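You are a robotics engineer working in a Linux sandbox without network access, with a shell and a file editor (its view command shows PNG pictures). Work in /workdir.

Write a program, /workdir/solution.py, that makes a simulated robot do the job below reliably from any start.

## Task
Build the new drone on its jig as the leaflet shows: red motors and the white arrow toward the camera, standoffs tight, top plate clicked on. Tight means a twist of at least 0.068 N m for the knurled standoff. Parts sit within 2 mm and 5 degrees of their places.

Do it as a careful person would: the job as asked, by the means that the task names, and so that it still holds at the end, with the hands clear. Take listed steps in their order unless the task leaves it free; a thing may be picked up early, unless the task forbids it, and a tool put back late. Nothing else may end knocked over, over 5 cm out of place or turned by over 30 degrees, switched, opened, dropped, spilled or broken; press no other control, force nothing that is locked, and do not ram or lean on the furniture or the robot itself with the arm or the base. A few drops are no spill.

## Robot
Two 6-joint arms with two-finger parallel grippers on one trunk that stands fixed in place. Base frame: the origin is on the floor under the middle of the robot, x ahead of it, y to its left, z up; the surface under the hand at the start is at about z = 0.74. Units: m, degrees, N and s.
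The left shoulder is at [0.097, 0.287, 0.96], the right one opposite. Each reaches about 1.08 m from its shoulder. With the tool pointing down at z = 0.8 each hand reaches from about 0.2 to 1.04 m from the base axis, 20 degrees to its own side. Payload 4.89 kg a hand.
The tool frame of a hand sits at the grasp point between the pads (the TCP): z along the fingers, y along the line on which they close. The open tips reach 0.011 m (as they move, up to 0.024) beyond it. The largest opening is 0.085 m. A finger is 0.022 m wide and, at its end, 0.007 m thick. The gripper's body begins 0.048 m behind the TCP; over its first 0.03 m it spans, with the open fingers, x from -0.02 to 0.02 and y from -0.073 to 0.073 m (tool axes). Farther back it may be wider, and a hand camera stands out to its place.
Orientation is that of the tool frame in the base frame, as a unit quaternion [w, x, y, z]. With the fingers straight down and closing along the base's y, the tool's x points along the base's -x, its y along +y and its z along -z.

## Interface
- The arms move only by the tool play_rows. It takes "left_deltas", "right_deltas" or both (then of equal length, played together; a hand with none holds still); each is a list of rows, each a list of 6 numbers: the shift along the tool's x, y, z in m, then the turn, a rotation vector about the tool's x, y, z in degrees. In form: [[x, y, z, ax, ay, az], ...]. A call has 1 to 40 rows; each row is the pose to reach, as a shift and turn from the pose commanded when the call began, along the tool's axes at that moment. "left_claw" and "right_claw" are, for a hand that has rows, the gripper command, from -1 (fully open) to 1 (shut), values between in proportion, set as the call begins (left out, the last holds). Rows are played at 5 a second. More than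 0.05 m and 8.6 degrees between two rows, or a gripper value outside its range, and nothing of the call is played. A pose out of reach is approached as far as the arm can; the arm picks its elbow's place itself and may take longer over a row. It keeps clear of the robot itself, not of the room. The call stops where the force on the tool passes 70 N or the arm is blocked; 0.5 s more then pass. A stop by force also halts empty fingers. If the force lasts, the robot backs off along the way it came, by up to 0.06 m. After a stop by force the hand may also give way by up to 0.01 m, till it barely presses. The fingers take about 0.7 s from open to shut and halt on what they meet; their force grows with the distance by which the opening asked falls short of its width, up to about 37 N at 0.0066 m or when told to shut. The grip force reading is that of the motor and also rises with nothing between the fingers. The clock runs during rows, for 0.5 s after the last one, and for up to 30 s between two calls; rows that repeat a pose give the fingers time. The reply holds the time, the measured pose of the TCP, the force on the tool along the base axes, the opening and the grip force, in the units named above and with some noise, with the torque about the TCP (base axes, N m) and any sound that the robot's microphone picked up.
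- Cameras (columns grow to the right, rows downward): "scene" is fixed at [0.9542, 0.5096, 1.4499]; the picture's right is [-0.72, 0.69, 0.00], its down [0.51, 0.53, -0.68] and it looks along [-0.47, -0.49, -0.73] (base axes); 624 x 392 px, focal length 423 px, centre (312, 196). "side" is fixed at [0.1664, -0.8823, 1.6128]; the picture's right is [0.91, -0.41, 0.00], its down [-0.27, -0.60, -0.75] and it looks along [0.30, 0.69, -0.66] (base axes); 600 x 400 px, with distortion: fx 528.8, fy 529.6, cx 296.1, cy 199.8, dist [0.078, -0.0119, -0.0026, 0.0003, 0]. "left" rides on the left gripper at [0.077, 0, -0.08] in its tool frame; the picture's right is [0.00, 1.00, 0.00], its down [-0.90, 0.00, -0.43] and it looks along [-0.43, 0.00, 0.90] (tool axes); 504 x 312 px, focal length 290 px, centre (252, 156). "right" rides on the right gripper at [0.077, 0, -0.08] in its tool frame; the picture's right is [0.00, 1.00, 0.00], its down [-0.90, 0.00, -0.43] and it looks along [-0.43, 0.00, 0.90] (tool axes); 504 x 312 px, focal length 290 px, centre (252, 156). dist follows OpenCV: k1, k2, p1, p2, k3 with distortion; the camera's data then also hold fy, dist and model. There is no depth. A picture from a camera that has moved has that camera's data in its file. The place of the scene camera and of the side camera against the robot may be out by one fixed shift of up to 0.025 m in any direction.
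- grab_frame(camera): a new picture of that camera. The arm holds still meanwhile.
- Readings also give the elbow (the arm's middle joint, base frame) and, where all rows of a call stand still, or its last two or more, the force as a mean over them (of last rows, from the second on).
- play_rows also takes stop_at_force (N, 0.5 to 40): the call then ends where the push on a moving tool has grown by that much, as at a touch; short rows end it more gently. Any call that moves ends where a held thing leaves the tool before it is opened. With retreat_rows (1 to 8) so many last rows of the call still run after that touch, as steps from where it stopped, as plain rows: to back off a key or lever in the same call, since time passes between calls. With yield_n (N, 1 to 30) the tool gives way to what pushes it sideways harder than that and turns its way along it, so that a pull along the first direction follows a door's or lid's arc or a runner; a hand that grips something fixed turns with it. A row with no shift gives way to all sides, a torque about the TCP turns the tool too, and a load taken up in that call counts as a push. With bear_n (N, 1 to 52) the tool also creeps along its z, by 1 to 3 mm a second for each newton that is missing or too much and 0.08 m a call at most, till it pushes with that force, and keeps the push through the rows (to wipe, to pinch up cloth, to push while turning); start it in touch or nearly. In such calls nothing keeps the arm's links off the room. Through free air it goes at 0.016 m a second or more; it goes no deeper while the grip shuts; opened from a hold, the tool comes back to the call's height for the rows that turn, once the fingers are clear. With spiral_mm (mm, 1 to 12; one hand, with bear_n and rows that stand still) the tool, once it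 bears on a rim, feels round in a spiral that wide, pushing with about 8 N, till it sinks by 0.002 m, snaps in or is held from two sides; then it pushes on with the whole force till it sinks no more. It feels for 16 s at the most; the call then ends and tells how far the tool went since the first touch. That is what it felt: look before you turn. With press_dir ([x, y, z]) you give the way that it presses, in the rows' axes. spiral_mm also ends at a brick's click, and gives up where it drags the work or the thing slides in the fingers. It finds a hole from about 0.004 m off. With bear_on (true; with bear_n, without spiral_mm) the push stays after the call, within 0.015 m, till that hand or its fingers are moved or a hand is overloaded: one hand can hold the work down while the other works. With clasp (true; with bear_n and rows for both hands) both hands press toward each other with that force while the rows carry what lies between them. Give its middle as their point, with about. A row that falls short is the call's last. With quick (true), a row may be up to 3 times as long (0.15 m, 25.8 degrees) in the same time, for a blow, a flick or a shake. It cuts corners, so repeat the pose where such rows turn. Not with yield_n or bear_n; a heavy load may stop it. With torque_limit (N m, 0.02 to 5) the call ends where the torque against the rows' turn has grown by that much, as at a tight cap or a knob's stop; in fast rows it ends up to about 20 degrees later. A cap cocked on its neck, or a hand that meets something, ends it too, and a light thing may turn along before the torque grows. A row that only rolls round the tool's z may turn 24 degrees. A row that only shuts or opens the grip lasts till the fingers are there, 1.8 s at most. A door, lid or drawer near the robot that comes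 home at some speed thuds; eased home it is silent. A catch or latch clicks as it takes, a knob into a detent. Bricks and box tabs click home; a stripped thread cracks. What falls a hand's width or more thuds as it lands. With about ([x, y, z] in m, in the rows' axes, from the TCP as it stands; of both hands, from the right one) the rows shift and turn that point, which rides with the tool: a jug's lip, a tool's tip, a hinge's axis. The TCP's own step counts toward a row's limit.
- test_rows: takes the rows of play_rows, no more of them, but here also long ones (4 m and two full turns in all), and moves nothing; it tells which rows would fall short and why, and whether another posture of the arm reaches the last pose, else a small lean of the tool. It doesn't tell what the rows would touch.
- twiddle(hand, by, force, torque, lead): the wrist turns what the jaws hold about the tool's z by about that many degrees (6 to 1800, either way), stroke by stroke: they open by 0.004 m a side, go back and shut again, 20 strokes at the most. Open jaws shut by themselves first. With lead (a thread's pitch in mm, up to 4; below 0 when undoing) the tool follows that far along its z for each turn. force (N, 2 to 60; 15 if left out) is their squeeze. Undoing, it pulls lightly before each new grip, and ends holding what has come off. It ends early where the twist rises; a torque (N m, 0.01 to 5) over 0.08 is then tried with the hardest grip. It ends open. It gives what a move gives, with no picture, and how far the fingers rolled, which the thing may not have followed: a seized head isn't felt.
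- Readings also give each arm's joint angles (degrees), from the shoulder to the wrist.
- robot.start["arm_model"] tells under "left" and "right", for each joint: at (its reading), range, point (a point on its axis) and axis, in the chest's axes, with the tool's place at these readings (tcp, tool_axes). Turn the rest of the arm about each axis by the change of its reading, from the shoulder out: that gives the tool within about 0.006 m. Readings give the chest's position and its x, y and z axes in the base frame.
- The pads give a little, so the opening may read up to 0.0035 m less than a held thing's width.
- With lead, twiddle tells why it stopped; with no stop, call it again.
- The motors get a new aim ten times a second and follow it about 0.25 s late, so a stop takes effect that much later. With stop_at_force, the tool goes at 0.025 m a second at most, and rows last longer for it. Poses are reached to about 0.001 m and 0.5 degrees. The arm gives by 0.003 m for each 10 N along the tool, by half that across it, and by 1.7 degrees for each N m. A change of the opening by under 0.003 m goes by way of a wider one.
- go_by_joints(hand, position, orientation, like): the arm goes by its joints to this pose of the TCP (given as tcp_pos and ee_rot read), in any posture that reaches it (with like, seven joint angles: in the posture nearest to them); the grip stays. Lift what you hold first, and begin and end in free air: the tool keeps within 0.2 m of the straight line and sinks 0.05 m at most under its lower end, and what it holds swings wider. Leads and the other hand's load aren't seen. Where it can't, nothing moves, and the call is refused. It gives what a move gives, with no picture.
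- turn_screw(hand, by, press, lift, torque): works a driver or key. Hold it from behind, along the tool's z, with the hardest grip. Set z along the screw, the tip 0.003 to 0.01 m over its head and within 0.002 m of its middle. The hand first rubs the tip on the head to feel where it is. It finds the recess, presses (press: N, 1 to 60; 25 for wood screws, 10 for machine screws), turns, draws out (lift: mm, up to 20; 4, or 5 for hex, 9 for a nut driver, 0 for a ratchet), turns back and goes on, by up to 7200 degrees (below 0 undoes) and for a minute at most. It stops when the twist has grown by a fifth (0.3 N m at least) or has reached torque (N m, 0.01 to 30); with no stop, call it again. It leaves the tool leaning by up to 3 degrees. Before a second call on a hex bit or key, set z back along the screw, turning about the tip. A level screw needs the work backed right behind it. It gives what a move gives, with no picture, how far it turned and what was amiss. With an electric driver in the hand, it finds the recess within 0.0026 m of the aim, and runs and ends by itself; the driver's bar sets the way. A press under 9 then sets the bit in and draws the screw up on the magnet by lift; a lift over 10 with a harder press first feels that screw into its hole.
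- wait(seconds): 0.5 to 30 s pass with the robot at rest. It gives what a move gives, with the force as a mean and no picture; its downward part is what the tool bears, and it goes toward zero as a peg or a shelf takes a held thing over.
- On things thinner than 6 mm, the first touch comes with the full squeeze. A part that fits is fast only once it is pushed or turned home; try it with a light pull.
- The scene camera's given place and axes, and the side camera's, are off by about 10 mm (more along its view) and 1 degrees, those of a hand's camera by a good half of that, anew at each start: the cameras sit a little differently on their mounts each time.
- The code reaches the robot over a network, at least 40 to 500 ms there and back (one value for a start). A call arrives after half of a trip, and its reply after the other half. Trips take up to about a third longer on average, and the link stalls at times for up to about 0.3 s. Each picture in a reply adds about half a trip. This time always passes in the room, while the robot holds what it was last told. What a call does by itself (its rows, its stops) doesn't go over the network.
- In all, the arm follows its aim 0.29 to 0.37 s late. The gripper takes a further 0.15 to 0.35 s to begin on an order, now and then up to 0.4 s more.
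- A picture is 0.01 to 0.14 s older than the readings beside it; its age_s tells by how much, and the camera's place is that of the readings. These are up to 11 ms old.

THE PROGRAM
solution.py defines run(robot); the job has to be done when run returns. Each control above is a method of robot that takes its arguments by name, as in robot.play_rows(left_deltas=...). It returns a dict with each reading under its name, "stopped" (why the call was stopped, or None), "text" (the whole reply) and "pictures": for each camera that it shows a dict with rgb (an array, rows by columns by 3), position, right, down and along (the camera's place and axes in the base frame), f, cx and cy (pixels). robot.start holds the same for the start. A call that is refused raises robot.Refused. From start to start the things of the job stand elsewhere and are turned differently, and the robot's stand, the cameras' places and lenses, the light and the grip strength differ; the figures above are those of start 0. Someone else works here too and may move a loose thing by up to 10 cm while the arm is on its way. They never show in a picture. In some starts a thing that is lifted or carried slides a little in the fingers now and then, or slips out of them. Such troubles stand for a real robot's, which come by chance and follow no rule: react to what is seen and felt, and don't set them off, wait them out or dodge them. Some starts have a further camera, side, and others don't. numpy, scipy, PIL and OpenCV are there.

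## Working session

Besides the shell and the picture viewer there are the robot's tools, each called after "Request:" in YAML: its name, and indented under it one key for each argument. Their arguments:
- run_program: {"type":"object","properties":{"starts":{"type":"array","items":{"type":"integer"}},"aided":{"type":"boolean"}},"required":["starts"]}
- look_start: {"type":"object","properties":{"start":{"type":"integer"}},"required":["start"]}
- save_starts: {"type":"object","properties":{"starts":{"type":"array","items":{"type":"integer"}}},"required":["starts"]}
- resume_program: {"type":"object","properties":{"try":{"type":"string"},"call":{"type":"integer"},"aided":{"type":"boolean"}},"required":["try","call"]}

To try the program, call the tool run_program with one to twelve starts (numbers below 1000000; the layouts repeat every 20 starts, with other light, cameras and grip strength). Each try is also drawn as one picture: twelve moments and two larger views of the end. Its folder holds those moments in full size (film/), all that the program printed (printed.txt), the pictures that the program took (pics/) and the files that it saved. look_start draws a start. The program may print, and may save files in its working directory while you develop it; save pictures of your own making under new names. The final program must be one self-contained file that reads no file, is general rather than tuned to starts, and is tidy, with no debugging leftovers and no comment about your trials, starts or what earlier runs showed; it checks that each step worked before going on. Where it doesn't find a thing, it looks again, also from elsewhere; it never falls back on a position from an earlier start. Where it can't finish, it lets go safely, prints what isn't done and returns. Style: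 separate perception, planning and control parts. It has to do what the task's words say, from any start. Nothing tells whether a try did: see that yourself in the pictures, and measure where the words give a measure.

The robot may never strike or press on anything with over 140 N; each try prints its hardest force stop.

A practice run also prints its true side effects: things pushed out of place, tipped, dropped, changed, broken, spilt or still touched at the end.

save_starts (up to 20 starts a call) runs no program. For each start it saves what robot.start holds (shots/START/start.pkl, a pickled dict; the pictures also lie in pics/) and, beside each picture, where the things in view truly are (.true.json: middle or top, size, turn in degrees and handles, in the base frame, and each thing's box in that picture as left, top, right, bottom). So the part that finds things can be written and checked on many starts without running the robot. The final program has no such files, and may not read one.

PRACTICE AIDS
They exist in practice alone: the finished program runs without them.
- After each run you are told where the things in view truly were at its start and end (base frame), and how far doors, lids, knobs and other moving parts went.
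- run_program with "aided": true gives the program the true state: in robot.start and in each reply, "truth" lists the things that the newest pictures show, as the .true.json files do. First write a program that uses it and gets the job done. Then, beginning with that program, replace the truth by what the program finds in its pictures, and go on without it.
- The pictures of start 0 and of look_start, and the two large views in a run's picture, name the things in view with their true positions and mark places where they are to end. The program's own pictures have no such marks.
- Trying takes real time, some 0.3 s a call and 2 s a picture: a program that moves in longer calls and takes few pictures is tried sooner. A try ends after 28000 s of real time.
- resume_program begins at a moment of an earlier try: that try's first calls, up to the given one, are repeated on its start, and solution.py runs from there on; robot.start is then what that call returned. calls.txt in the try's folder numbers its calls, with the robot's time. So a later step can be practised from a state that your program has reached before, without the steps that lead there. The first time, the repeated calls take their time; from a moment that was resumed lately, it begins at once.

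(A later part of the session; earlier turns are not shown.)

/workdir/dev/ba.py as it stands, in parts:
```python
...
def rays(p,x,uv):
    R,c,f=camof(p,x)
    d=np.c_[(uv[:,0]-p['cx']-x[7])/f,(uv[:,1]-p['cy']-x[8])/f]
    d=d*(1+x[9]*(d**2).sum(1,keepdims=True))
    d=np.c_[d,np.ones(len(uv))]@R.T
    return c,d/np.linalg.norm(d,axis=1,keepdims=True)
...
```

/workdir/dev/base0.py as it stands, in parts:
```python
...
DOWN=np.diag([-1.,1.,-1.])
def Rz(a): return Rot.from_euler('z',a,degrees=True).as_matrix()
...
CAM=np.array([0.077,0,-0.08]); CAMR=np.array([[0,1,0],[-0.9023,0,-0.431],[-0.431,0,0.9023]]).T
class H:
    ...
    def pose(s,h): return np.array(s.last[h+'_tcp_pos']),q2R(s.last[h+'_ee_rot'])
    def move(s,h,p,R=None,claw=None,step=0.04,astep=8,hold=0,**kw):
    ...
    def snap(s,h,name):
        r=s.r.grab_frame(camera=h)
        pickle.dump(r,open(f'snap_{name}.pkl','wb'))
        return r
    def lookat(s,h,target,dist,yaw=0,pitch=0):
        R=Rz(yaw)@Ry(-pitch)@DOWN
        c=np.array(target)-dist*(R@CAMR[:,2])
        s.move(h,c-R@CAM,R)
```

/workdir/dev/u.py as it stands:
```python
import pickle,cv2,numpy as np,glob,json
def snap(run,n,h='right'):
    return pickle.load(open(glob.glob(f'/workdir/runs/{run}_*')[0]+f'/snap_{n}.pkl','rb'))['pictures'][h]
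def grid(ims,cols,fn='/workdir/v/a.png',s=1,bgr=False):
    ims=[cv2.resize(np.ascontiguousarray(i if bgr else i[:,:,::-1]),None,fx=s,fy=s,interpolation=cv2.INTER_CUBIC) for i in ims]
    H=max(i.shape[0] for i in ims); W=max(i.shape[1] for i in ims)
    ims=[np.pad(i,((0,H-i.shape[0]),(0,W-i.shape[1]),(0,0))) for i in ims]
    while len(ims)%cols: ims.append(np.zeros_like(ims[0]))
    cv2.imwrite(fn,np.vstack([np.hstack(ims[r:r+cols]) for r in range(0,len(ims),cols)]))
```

View /workdir/v/a.png

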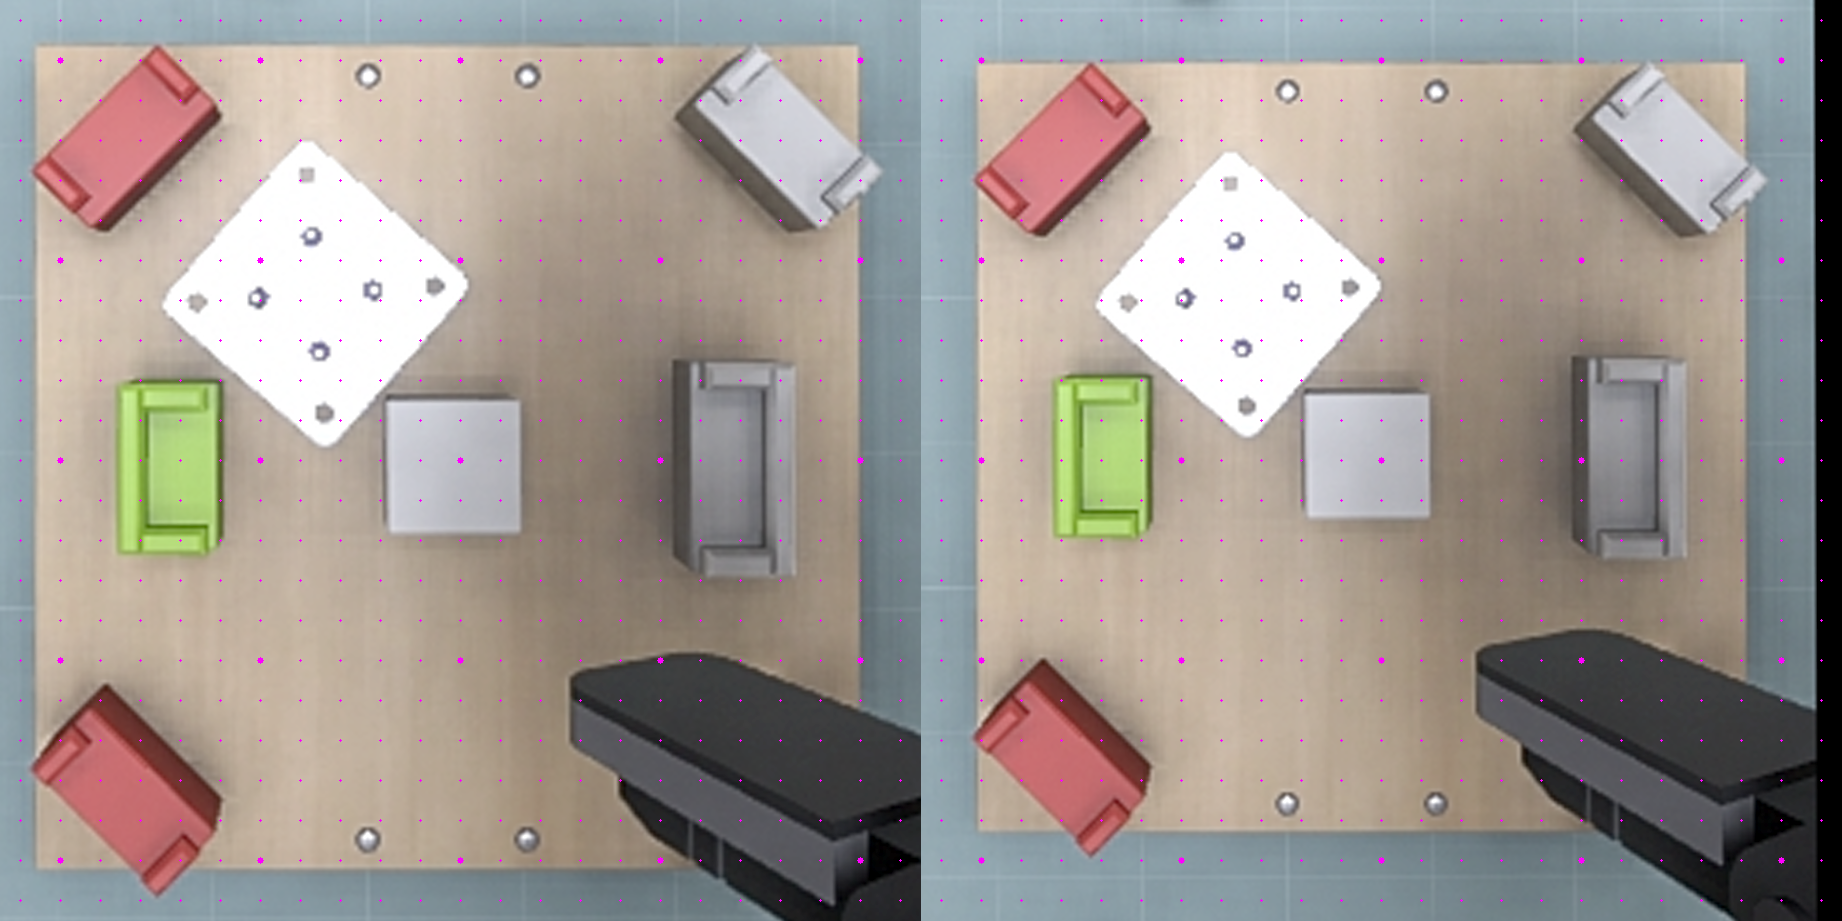

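View /workdir/v/b.png

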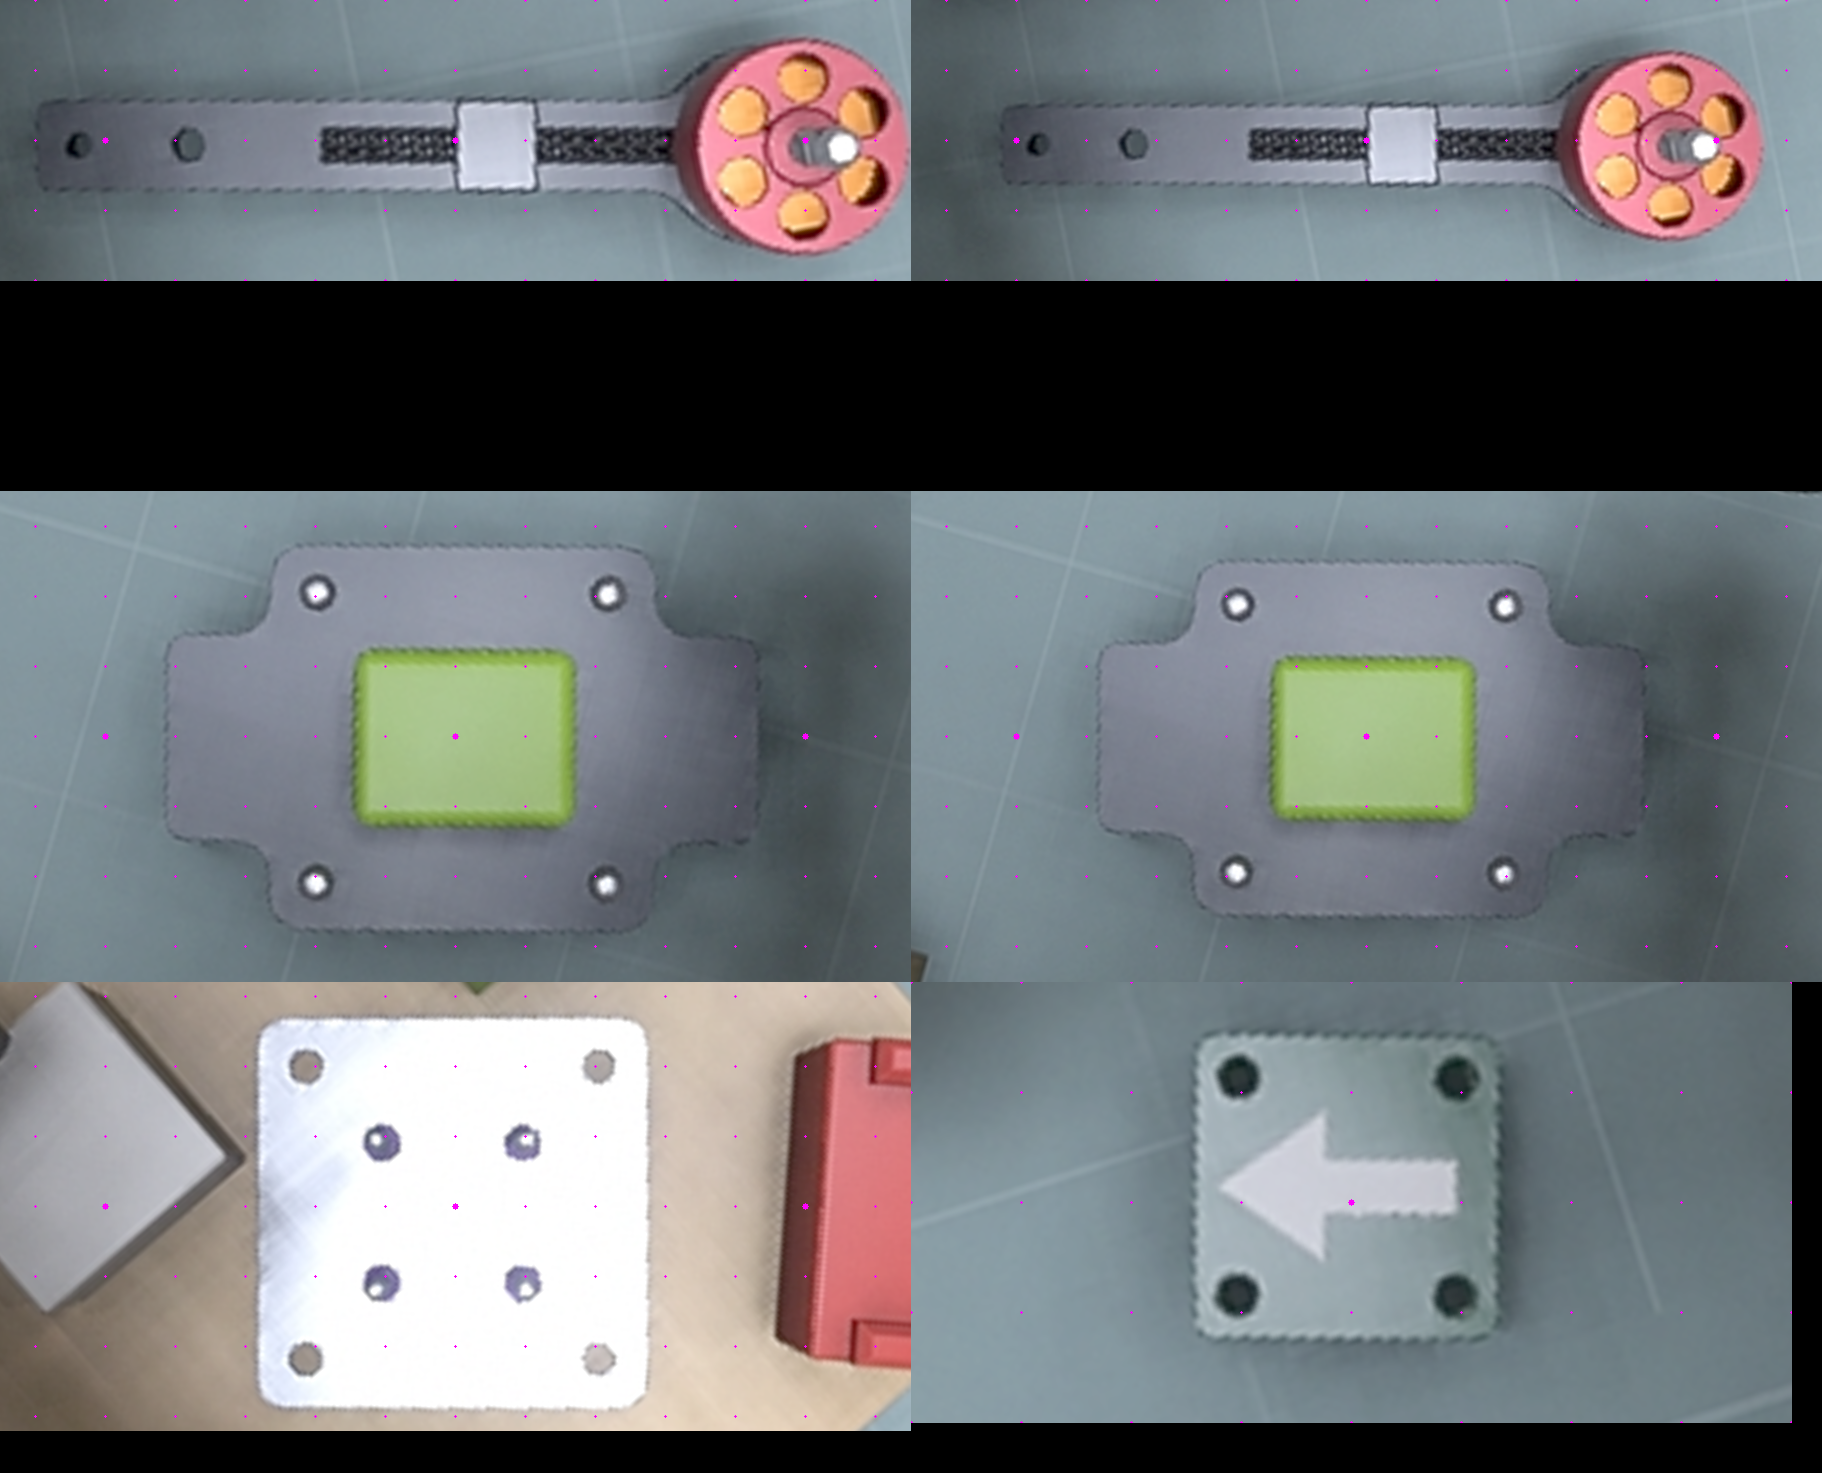

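View /workdir/runs/003_start3/film.png

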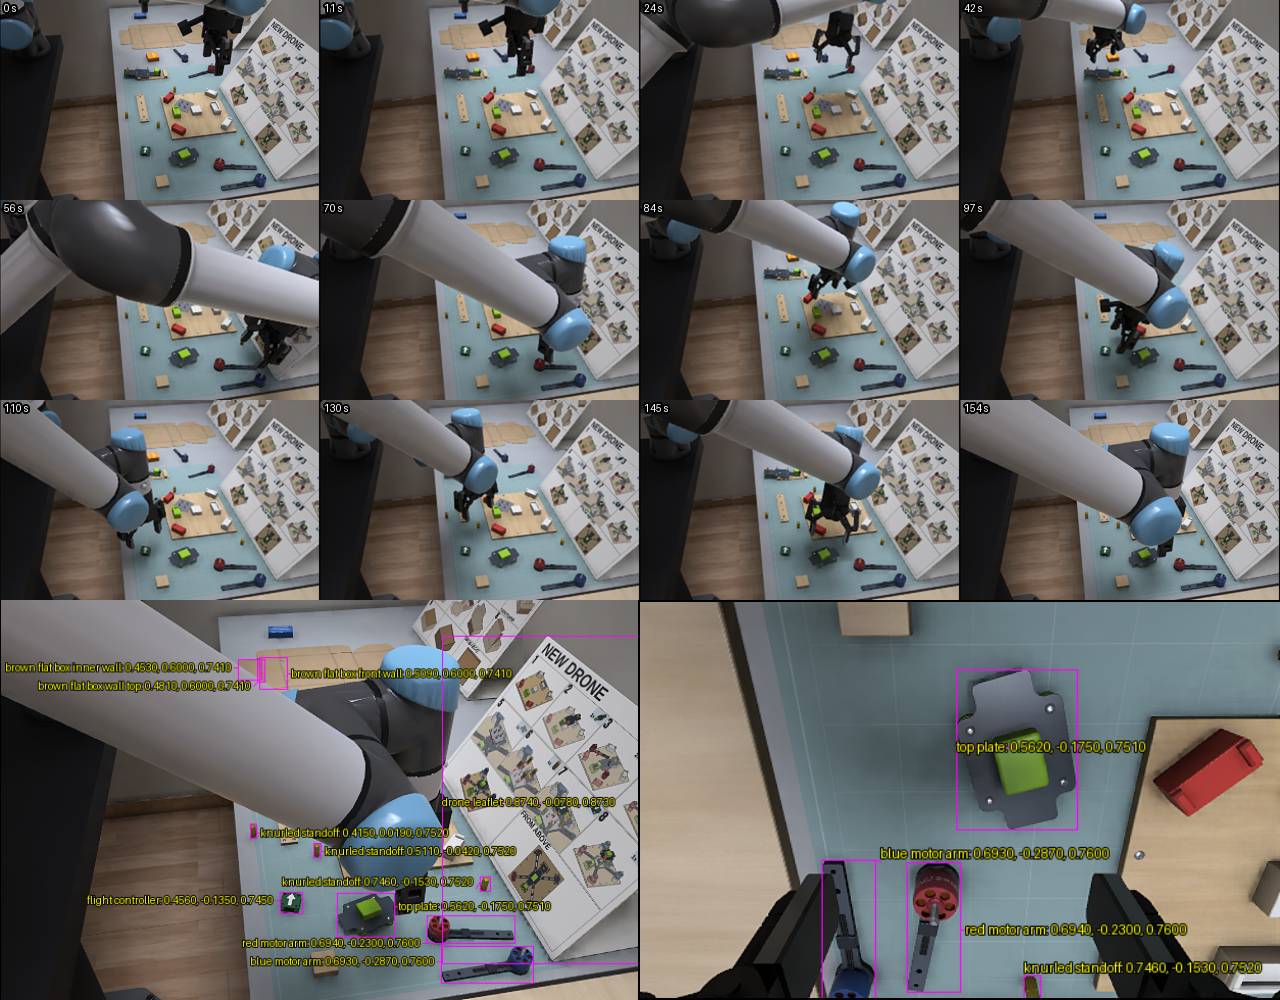

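```bash
cd /workdir; python3 - <<'EOF'
s=open('dev/base0.py').read()
s=s.replace("""        pickle.dump(r,open""","""        r['pose']=s.pose(h); r['reading']={k:v for k,v in s.last.items() if k!='pictures'}
        pickle.dump(r,open""").replace("s.move(h,c-R@CAM,R)","s.move(h,c-R@CAM,R,hold=3)")
open('dev/base0.py','w').write(s)
EOF
cat dev/base0.py > solution.py; cat >> solution.py <<'EOF'
def run(robot):
    h=H(robot)
    h.move('left',[0.45,0.55,1.05],DOWN)
    J=(0.447,0.0,0.76); J=(0.547,0.0,0.76)
    T={'jig':J,'bp':(0.334,0.227,0.75),'arm':(0.52,-0.228,0.755),'cp':(0.361,-0.129,0.755),'ks':(0.429,-0.287,0.752),'tp':(0.649,-0.143,0.751)}
    import json
    T={'jig':(0.547,0.0,0.76),'bp':(0.381,0.271,0.755),'arm':(0.348,-0.236,0.755),'cp':(0.338,-0.122,0.745),'fc':(0.454,-0.137,0.745),'tp':(0.539,-0.227,0.751),'ks':(0.333,0.073,0.752)}
    for n,t in T.items():
        V=[(0,-10),(0,35),(60,5),(110,30),(150,0),(-60,30),(-90,-5)] if n!='jig' else [(0,-25),(0,15),(60,5),(110,15),(150,-10),(-60,15),(-90,-25),(-135,0)]
        if n=='jig': V=V+[(0,35),(70,35)]
        for k,(yaw,pitch) in enumerate(V):
            d={'jig':0.22,'bp':0.17}.get(n,0.16)
            if pitch>=30: d+=0.02
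            h.lookat('right',t,d,yaw,pitch); h.snap('right',f'{n}{k}')
        p,R=h.pose('right'); h.move('right',p+[0,0,0.05],DOWN)
    # gripper from the side
    h.move('right',[0.5,-0.12,0.95],Rz(90)@DOWN)
    h.move('left',[0.5,0.3,1.05],Rz(-90)@DOWN)
    h.lookat('left',[0.5,-0.12,0.97],0.2,-90,62)
    for i,c in enumerate([-1,0,0.75,1]):
        h.move('right',[0.5,-0.12,0.95],Rz(90)@DOWN,claw=c,hold=6); h.snap('left',f'g{i}')
    h.move('right',[0.5,-0.12,0.95],DOWN,claw=0,hold=6); h.snap('left','g4')
    h.lookat('left',[0.5,-0.12,1.05],0.36,-90,62); h.snap('left','g5')
EOF
```

```text
(no output)
```

Request:
run_program:
  starts: [17]

```text
start 17: the program ran to its end; ended at 212 s after 127 calls; force stops 0; side effects: none; picture: runs/004_start17/film.png
truly, at the start (base frame, m): bottom plate middle [0.381, 0.271, 0.765], turned 64.0 degrees; red motor arm middle [0.348, -0.236, 0.76], turned 68.0 degrees; red motor arm middle [0.541, 0.261, 0.76], turned 69.0 degrees; blue motor arm middle [0.705, 0.335, 0.76], turned -122.0 degrees; blue motor arm middle [0.697, -0.086, 0.76], turned -100.0 degrees; clamp plate middle [0.338, -0.122, 0.747], turned 75.0 degrees; flight controller middle [0.454, -0.137, 0.745], turned 80.0 degrees; knurled standoff middle [0.542, -0.134, 0.752], turned 49.0 degrees; knurled standoff middle [0.333, 0.073, 0.752], turned 6.0 degrees; knurled standoff middle [0.483, 0.038, 0.76], turned -45.0 degrees; knurled standoff middle [0.444, 0.149, 0.752], turned 21.0 degrees; top plate middle [0.539, -0.227, 0.751], turned -143.0 degrees; camera box middle [0.456, 0.375, 0.75], turned -85.0 degrees; brown flat box right side middle [0.505, 0.493, 0.741], turned to -0.0 degrees (shut 90.0, open 0.0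); brown flat box right front ear middle [0.408, 0.493, 0.741], turned to -0.0 degrees (shut 90.0, open 0.0); brown flat box right back ear middle [0.6, 0.493, 0.741], turned to 0.0 degrees (shut 90.0, open 0.0)
truly, at the end (base frame, m): bottom plate middle [0.381, 0.271, 0.765], turned 64.0 degrees; red motor arm middle [0.348, -0.236, 0.76], turned 68.0 degrees; red motor arm middle [0.541, 0.261, 0.76], turned 69.0 degrees; blue motor arm middle [0.705, 0.335, 0.76], turned -122.0 degrees; blue motor arm middle [0.697, -0.086, 0.76], turned -100.0 degrees; clamp plate middle [0.338, -0.122, 0.747], turned 75.0 degrees; flight controller middle [0.454, -0.137, 0.745], turned 80.0 degrees; knurled standoff middle [0.542, -0.134, 0.752], turned 49.0 degrees; knurled standoff middle [0.333, 0.073, 0.752], turned 6.0 degrees; knurled standoff middle [0.483, 0.038, 0.76], turned -45.0 degrees; knurled standoff middle [0.444, 0.149, 0.752], turned 21.0 degrees; top plate middle [0.539, -0.227, 0.751], turned -143.0 degrees; drone leaflet middle [0.872, -0.032, 0.873], turned -84.0 degrees; camera box middle [0.456, 0.375, 0.75], turned -85.0 degrees
truly, parts that move: brown flat box right side turns from 90 (shut) to 0 (open) degrees: -0 at the start, -0 to -0 on the way, -0 at the end; brown flat box right front ear turns from 90 (shut) to 0 (open) degrees: -0 at the start, -0 to -0 on the way, -0 at the end; brown flat box right back ear turns from 90 (shut) to 0 (open) degrees: 0 at the start, 0 to 0 on the way, 0 at the end; brown flat box front wall turns from 90 (shut) to 0 (open) degrees: -0 at the start, -0 to -0 on the way, -0 at the end; brown flat box inner wall turns from 90 (shut) to 0 (open) degrees: -0 at the start, -0 to -0 on the way, -0 at the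 end
```

```bash
cd /workdir/dev; python3 -c "
from u import *
from base0 import *
grid([snap('004',f'g{i}','left')['rgb'][::-1,::-1][:,82:422] for i in range(6)],3,s=1.8)
grid([snap('004',f'{n}')['rgb'][::-1,::-1][96:226,152:352] for n in ('jig8','jig9','bp1','bp3','bp5','arm1','arm5','cp1','fc1','tp1','tp3','ks1')],3,'../v/b.png',s=3)
import glob
for f in sorted(glob.glob('../runs/004*/snap_[jb]*.pkl')):
    r=pickle.load(open(f,'rb')); p=r['pictures']['right']; t,R=r['pose']
    C=np.array([p['right'],p['down'],p['along']]).T
    print(f[-9:],np.round(R.T@(p['position']-t)*1000,2),np.round(Rot.from_matrix(CAMR.T@R.T@C).as_rotvec(degrees=True),2),p['age_s'],r['reading']['right_joint angles'])
"
```

```text
p_bp0.pkl [ 77.54   0.6  -78.85] [0.19 0.07 0.1 ] 0.098 [51.5, 49.3, 0.0, 65.3, 108.2, 82.3, 51.0]
p_bp1.pkl [ 78.     0.87 -79.95] [ 0.26 -0.03  0.05] 0.106 [63.7, 43.3, 0.0, 83.8, 137.7, 110.4, 62.2]
p_bp2.pkl [ 76.86   1.07 -79.01] [0.03 0.13 0.09] 0.084 [54.8, 43.9, 0.0, 77.7, 126.2, 89.4, -5.1]
p_bp3.pkl [ 76.7    0.61 -78.97] [-0.1  -0.03  0.07] 0.102 [42.6, 37.8, 0.0, 97.0, 147.6, 62.7, -64.5]
p_bp4.pkl [ 7.559e+01  1.000e-02 -7.899e+01] [-0.11 -0.08  0.09] 0.096 [55.2, 45.9, 0.0, 72.3, 118.3, 89.9, -95.1]
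p_bp5.pkl [ 77.    -1.47 -79.12] [ 0.03 -0.13 -0.02] 0.082 [60.6, 62.6, 0.0, 37.4, 80.0, 100.6, -175.2]
p_bp6.pkl [ 77.16  -1.68 -79.3 ] [ 0.   -0.02 -0.09] 0.093 [60.7, 62.3, 0.0, 37.9, 80.3, 100.8, -175.5]
_jig0.pkl [ 77.55   0.63 -79.17] [0.1  0.12 0.04] 0.092 [23.8, 41.6, 0.0, 69.8, 88.3, 80.3, 21.6]
_jig1.pkl [ 78.12   0.59 -79.62] [ 0.21 -0.03  0.07] 0.098 [34.2, 23.0, 0.0, 110.7, 146.2, 98.1, 33.2]
_jig2.pkl [ 76.73   1.28 -79.35] [0.16 0.12 0.09] 0.096 [26.4, 23.8, 0.0, 103.7, 131.6, 87.4, -33.2]
_jig3.pkl [ 76.24   0.73 -79.02] [-0.04  0.03  0.1 ] 0.107 [18.6, 26.0, 0.0, 101.1, 126.6, 75.4, -91.6]
_jig4.pkl [ 7.579e+01 -5.000e-02 -7.948e+01] [-0.19 -0.03  0.01] 0.094 [32.3, 27.4, 0.0, 97.9, 130.0, 98.7, -118.1]
_jig5.pkl [ 76.25  -0.99 -79.24] [-0.02 -0.14 -0.02] 0.081 [34.3, 29.8, 0.0, 93.4, 123.3, 99.3, -175.3]
_jig6.pkl [ 76.32  -1.1  -79.14] [-0.02 -0.12 -0.09] 0.101 [34.3, 29.8, 0.0, 93.4, 123.3, 99.3, -175.3]
_jig7.pkl [ 76.3   -1.06 -79.35] [-0.03 -0.16  0.02] 0.085 [34.4, 29.9, 0.0, 93.3, 123.2, 99.3, -175.2]
_jig8.pkl [ 76.08  -1.32 -79.18] [-0.02 -0.1  -0.04] 0.092 [34.7, 29.8, 0.0, 93.4, 123.4, 99.6, -175.3]
_jig9.pkl [ 77.77   1.72 -78.84] [-0.1  -0.04  0.15] 0.083 [8.3, 18.9, 0.0, 131.0, 168.2, 59.7, -56.5]
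```

View /workdir/v/a.png

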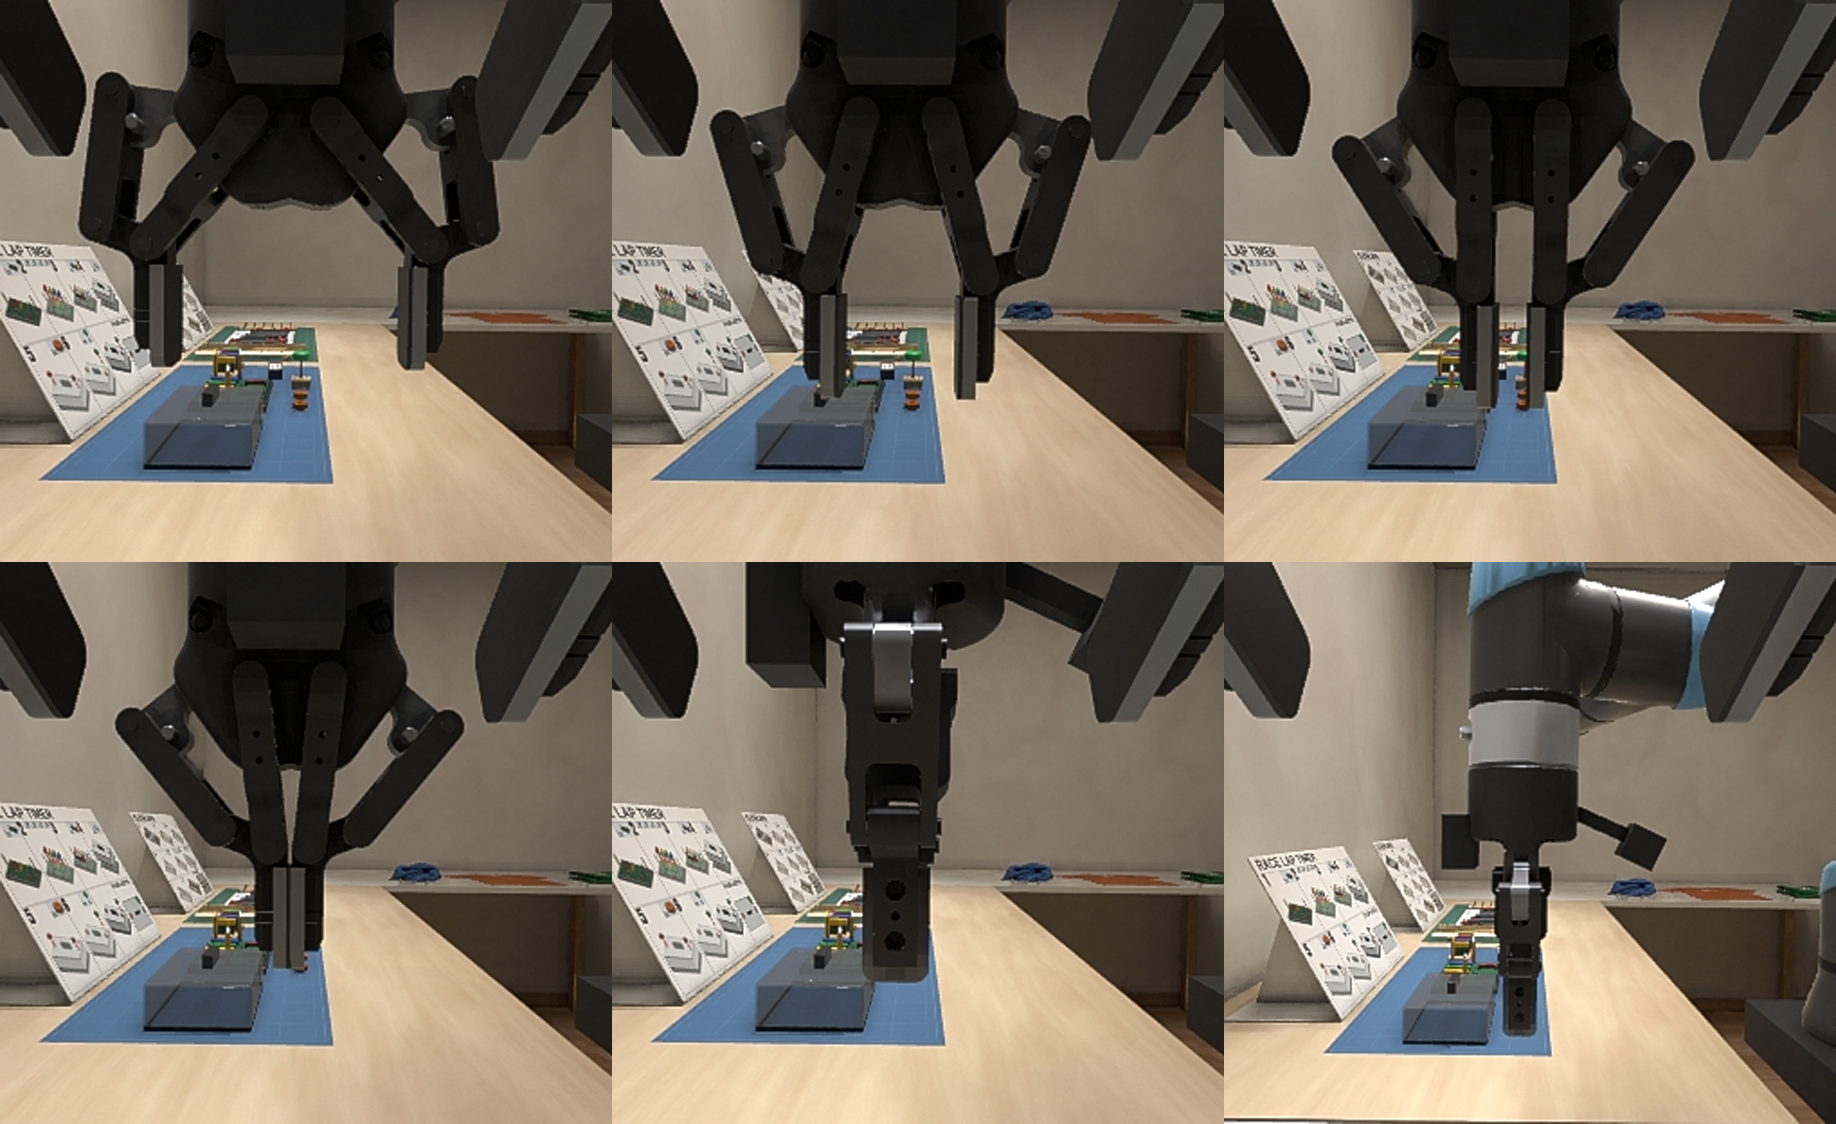

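View /workdir/v/b.png

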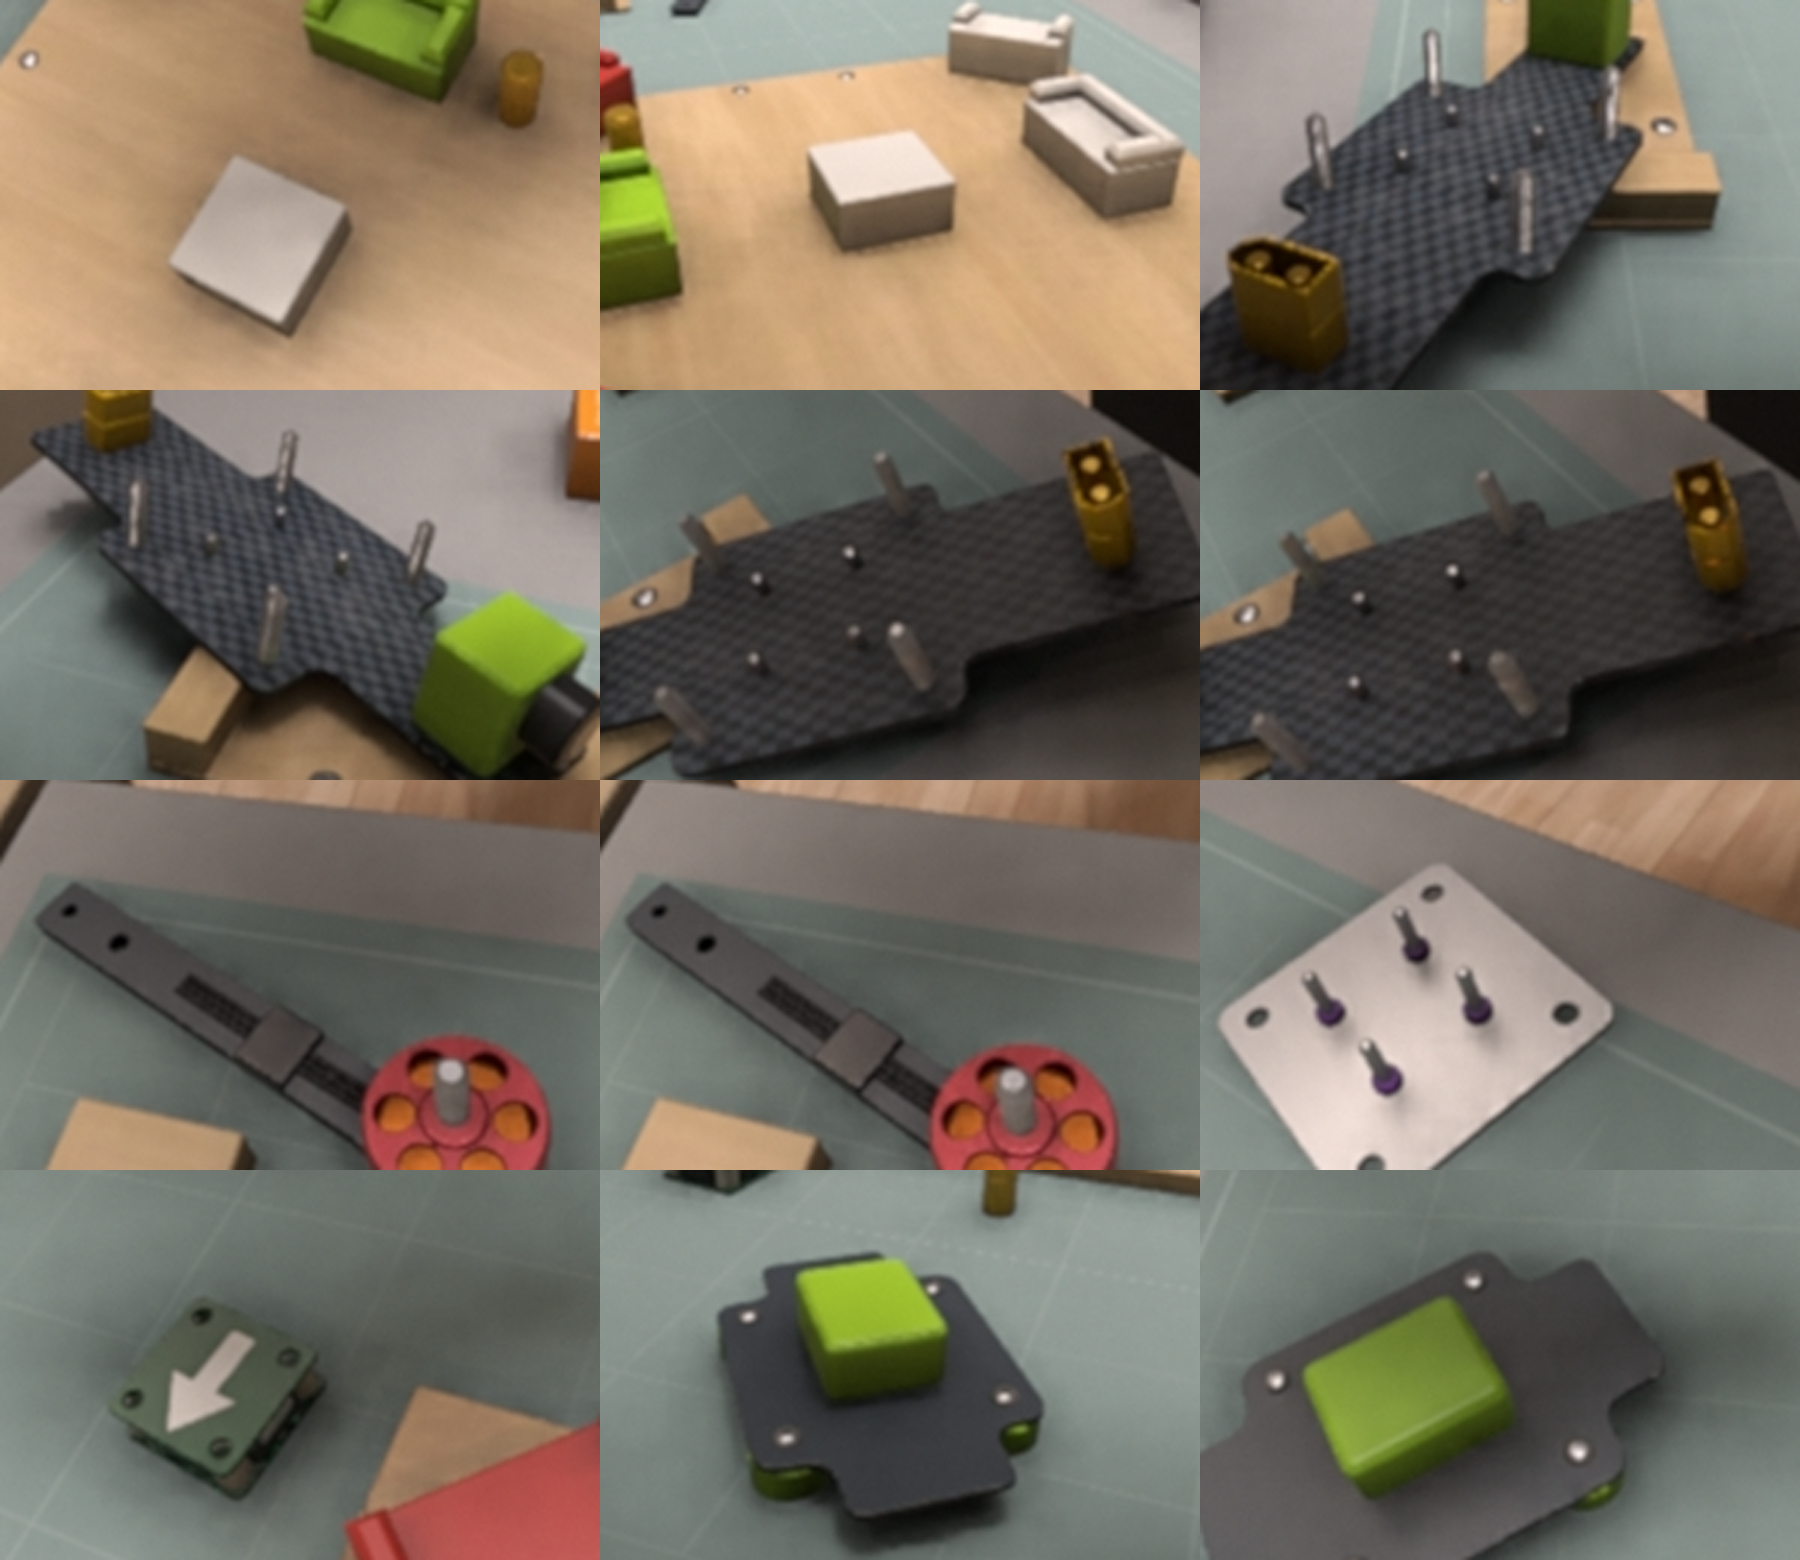

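```bash
cd /workdir/dev; cat > ba2.py <<'EOF'
from ba import *
from base0 import CAM,CAMR
import copy
fs=[f for f in sorted(glob.glob('../runs/004*/snap_*.pkl')) if 'snap_g' not in f]
RR=[pickle.load(open(f,'rb')) for f in fs]
PA=[r['pictures']['right'] for r in RR]
PB=[]
for r in RR:
    p=dict(r['pictures']['right']); t,R=r['pose']; C=R@CAMR
    p['position']=t+R@CAM; p['right'],p['down'],p['along']=C.T; PB.append(p)
sift=cv2.SIFT_create(contrastThreshold=0.015,enable_precise_upscale=True)
F=[]
for p in PA:
    m=np.full((312,504),255,np.uint8); m[195:,:190]=0; m[195:,320:]=0
    k,d=sift.detectAndCompute(cv2.cvtColor(p['rgb'],cv2.COLOR_RGB2GRAY),m)
    k2=[i for i,a in enumerate(k) if a.size<6]
    F.append((np.array([k[i].pt for i in k2])+0.5,d[k2]))
bf=cv2.BFMatcher(); M=[]
def res(x,M,P):
    o=[]
    for i,j,a,b in M:
        c1,d1=rays(P[i],x,a); c2,d2=rays(P[j],x,b)
        n=np.cross(d1,d2); s=np.linalg.norm(n,axis=1); n/=s[:,None]
        t=np.abs((np.cross(c2-c1,d2)*n).sum(1)/s)
        o.append(n@(c2-c1)/np.maximum(t,0.1)*290)
    return np.concatenate(o)
x=np.zeros(10)
for i,j in itertools.combinations(range(len(PA)),2):
    if np.linalg.norm(PA[i]['position']-PA[j]['position'])<0.03: continue
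    m=[a for a,b in bf.knnMatch(F[i][1],F[j][1],k=2) if a.distance<0.7*b.distance]
    if len(m)<6: continue
    a=F[i][0][[q.queryIdx for q in m]]; b=F[j][0][[q.trainIdx for q in m]]
    k=np.abs(res(x,[(i,j,a,b)],PA))<20
    if k.sum()>5: M.append((i,j,a[k],b[k]))
print(len(M),sum(len(m[2]) for m in M))
for P in (PA,PB):
  x=np.zeros(10)
  for n in (6,10):
    for sc in ((3,1,0.3) if n==6 else (0.3,)):
        r=least_squares(lambda y:res(np.r_[y,np.zeros(10-n)],M,P),x[:n],loss='cauchy',f_scale=sc,x_scale=np.array([.01]*3+[.005]*3+[.01,1,1,.01])[:n])
        x[:n]=r.x
    print(n,np.round(np.degrees(x[:3]),3),np.round(x[3:6]*1000,2),np.round(x[6:],4),np.median(np.abs(r.fun)),r.cost)
for f,r in zip(fs,RR):
    p=r['pictures']['right']; t,R=r['pose']; C=np.array([p['right'],p['down'],p['along']]).T
    Rt=C@CAMR.T
    if f[-5] in '0124': print(f[-9:],t,np.round((p['position']-Rt@CAM-t)*1000,2),np.round(Rot.from_matrix(Rt@R.T).as_rotvec(degrees=True),2))
EOF
python3 ba2.py
```

```text
107 1169
6 [ 0.28  -0.222 -0.306] [-3.35  1.01  4.66] [0. 0. 0. 0.] 0.5425145454173438 141.13842453615
10 [ 0.223 -0.163 -0.337] [-3.09  0.65  3.58] [ 0.0097  0.749  -0.1099  0.0074] 0.5399844248616312 140.0478450568214
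6 [ 0.156 -0.168 -0.278] [-3.63  0.51  5.15] [0. 0. 0. 0.] 0.5296429258276675 141.22219318956704
10 [ 0.025 -0.117 -0.288] [-3.32  0.24  3.88] [0.0094 0.8261 0.3757 0.0063] 0.5219207688015575 140.04223921820542
_arm0.pkl [0.3613 0.2978 0.8304] [-1.09  0.87 -0.88] [0.15 0.14 0.04]
_arm1.pkl [0.3596 0.2949 0.8303] [-0.91  0.48 -1.1 ] [ 0.17  0.14 -0.1 ]
_arm2.pkl [ 0.3445 -0.2333  0.8196] [-1.36  0.35 -0.82] [0.03 0.23 0.02]
_arm4.pkl [ 0.3401 -0.2315  0.8196] [-1.06  0.79 -0.8 ] [0.03 0.06 0.01]
p_bp0.pkl [0.3971 0.2716 0.824 ] [-1.05  0.67 -1.24] [ 0.1   0.19 -0.08]
p_bp1.pkl [0.3446 0.2693 0.8279] [-1.1   0.81 -0.9 ] [ 0.02  0.26 -0.05]
p_bp2.pkl [0.3798 0.2697 0.8284] [-1.    0.78 -1.01] [ 0.06  0.15 -0.01]
p_bp4.pkl [0.3779 0.2737 0.8286] [-1.25  0.95 -0.86] [ 0.09  0.08 -0.11]
p_cp0.pkl [ 0.3353 -0.2175  0.8223] [-1.18  0.57 -0.92] [ 0.12  0.09 -0.02]
p_cp1.pkl [ 0.3354 -0.2159  0.8222] [-1.62  0.85 -0.88] [ 0.09  0.04 -0.02]
p_cp2.pkl [ 0.3393 -0.1203  0.8092] [-1.33  0.91 -0.86] [ 0.1   0.18 -0.06]
p_cp4.pkl [ 0.332  -0.1175  0.8097] [-1.04  0.89 -0.87] [ 0.03  0.09 -0.05]
p_fc0.pkl [ 0.3215 -0.099   0.8114] [-1.4   1.02 -1.  ] [ 0.04  0.06 -0.02]
p_fc1.pkl [ 0.3214 -0.099   0.8115] [-1.2   1.02 -1.  ] [ 0.04  0.06 -0.03]
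p_fc2.pkl [ 0.4557 -0.134   0.8092] [-1.08  0.33 -0.79] [ 0.07  0.16 -0.07]
p_fc4.pkl [ 0.4463 -0.1327  0.8086] [-1.05  0.89 -0.43] [0.04 0.11 0.01]
_jig0.pkl [ 5.804e-01 -2.000e-04  8.760e-01] [-1.03  0.81 -0.57] [ 0.12  0.1  -0.04]
_jig1.pkl [ 4.997e-01 -5.000e-04  8.687e-01] [-1.2   0.48 -1.  ] [ 0.02  0.21 -0.08]
_jig2.pkl [ 0.5329 -0.0238  0.8765] [-1.19  0.83 -0.85] [-0.06  0.21 -0.01]
_jig4.pkl [0.5443 0.0016 0.8805] [-1.17  0.79 -0.51] [ 0.12  0.16 -0.01]
p_ks0.pkl [ 0.5259 -0.2103  0.818 ] [-1.27  1.   -1.03] [ 0.09  0.07 -0.06]
p_ks1.pkl [ 0.5242 -0.2077  0.818 ] [-1.53  0.93 -0.91] [ 0.14  0.09 -0.04]
p_ks2.pkl [0.3354 0.0757 0.8177] [-0.94  0.79 -1.11] [ 0.06  0.15 -0.01]
p_ks4.pkl [0.3253 0.0766 0.8173] [-1.12  0.57 -0.4 ] [ 0.09  0.14 -0.04]
p_tp0.pkl [ 0.4402 -0.1175  0.8112] [-1.1   0.61 -0.74] [0.05 0.01 0.04]
p_tp1.pkl [ 0.4402 -0.1175  0.8113] [-1.1   0.61 -0.84] [0.05 0.01 0.04]
p_tp2.pkl [ 0.5399 -0.2236  0.816 ] [-1.18  0.45 -1.1 ] [ 0.1   0.16 -0.01]
p_tp4.pkl [ 0.5309 -0.2233  0.8151] [-1.4   0.75 -0.73] [0.07 0.13 0.01]
```

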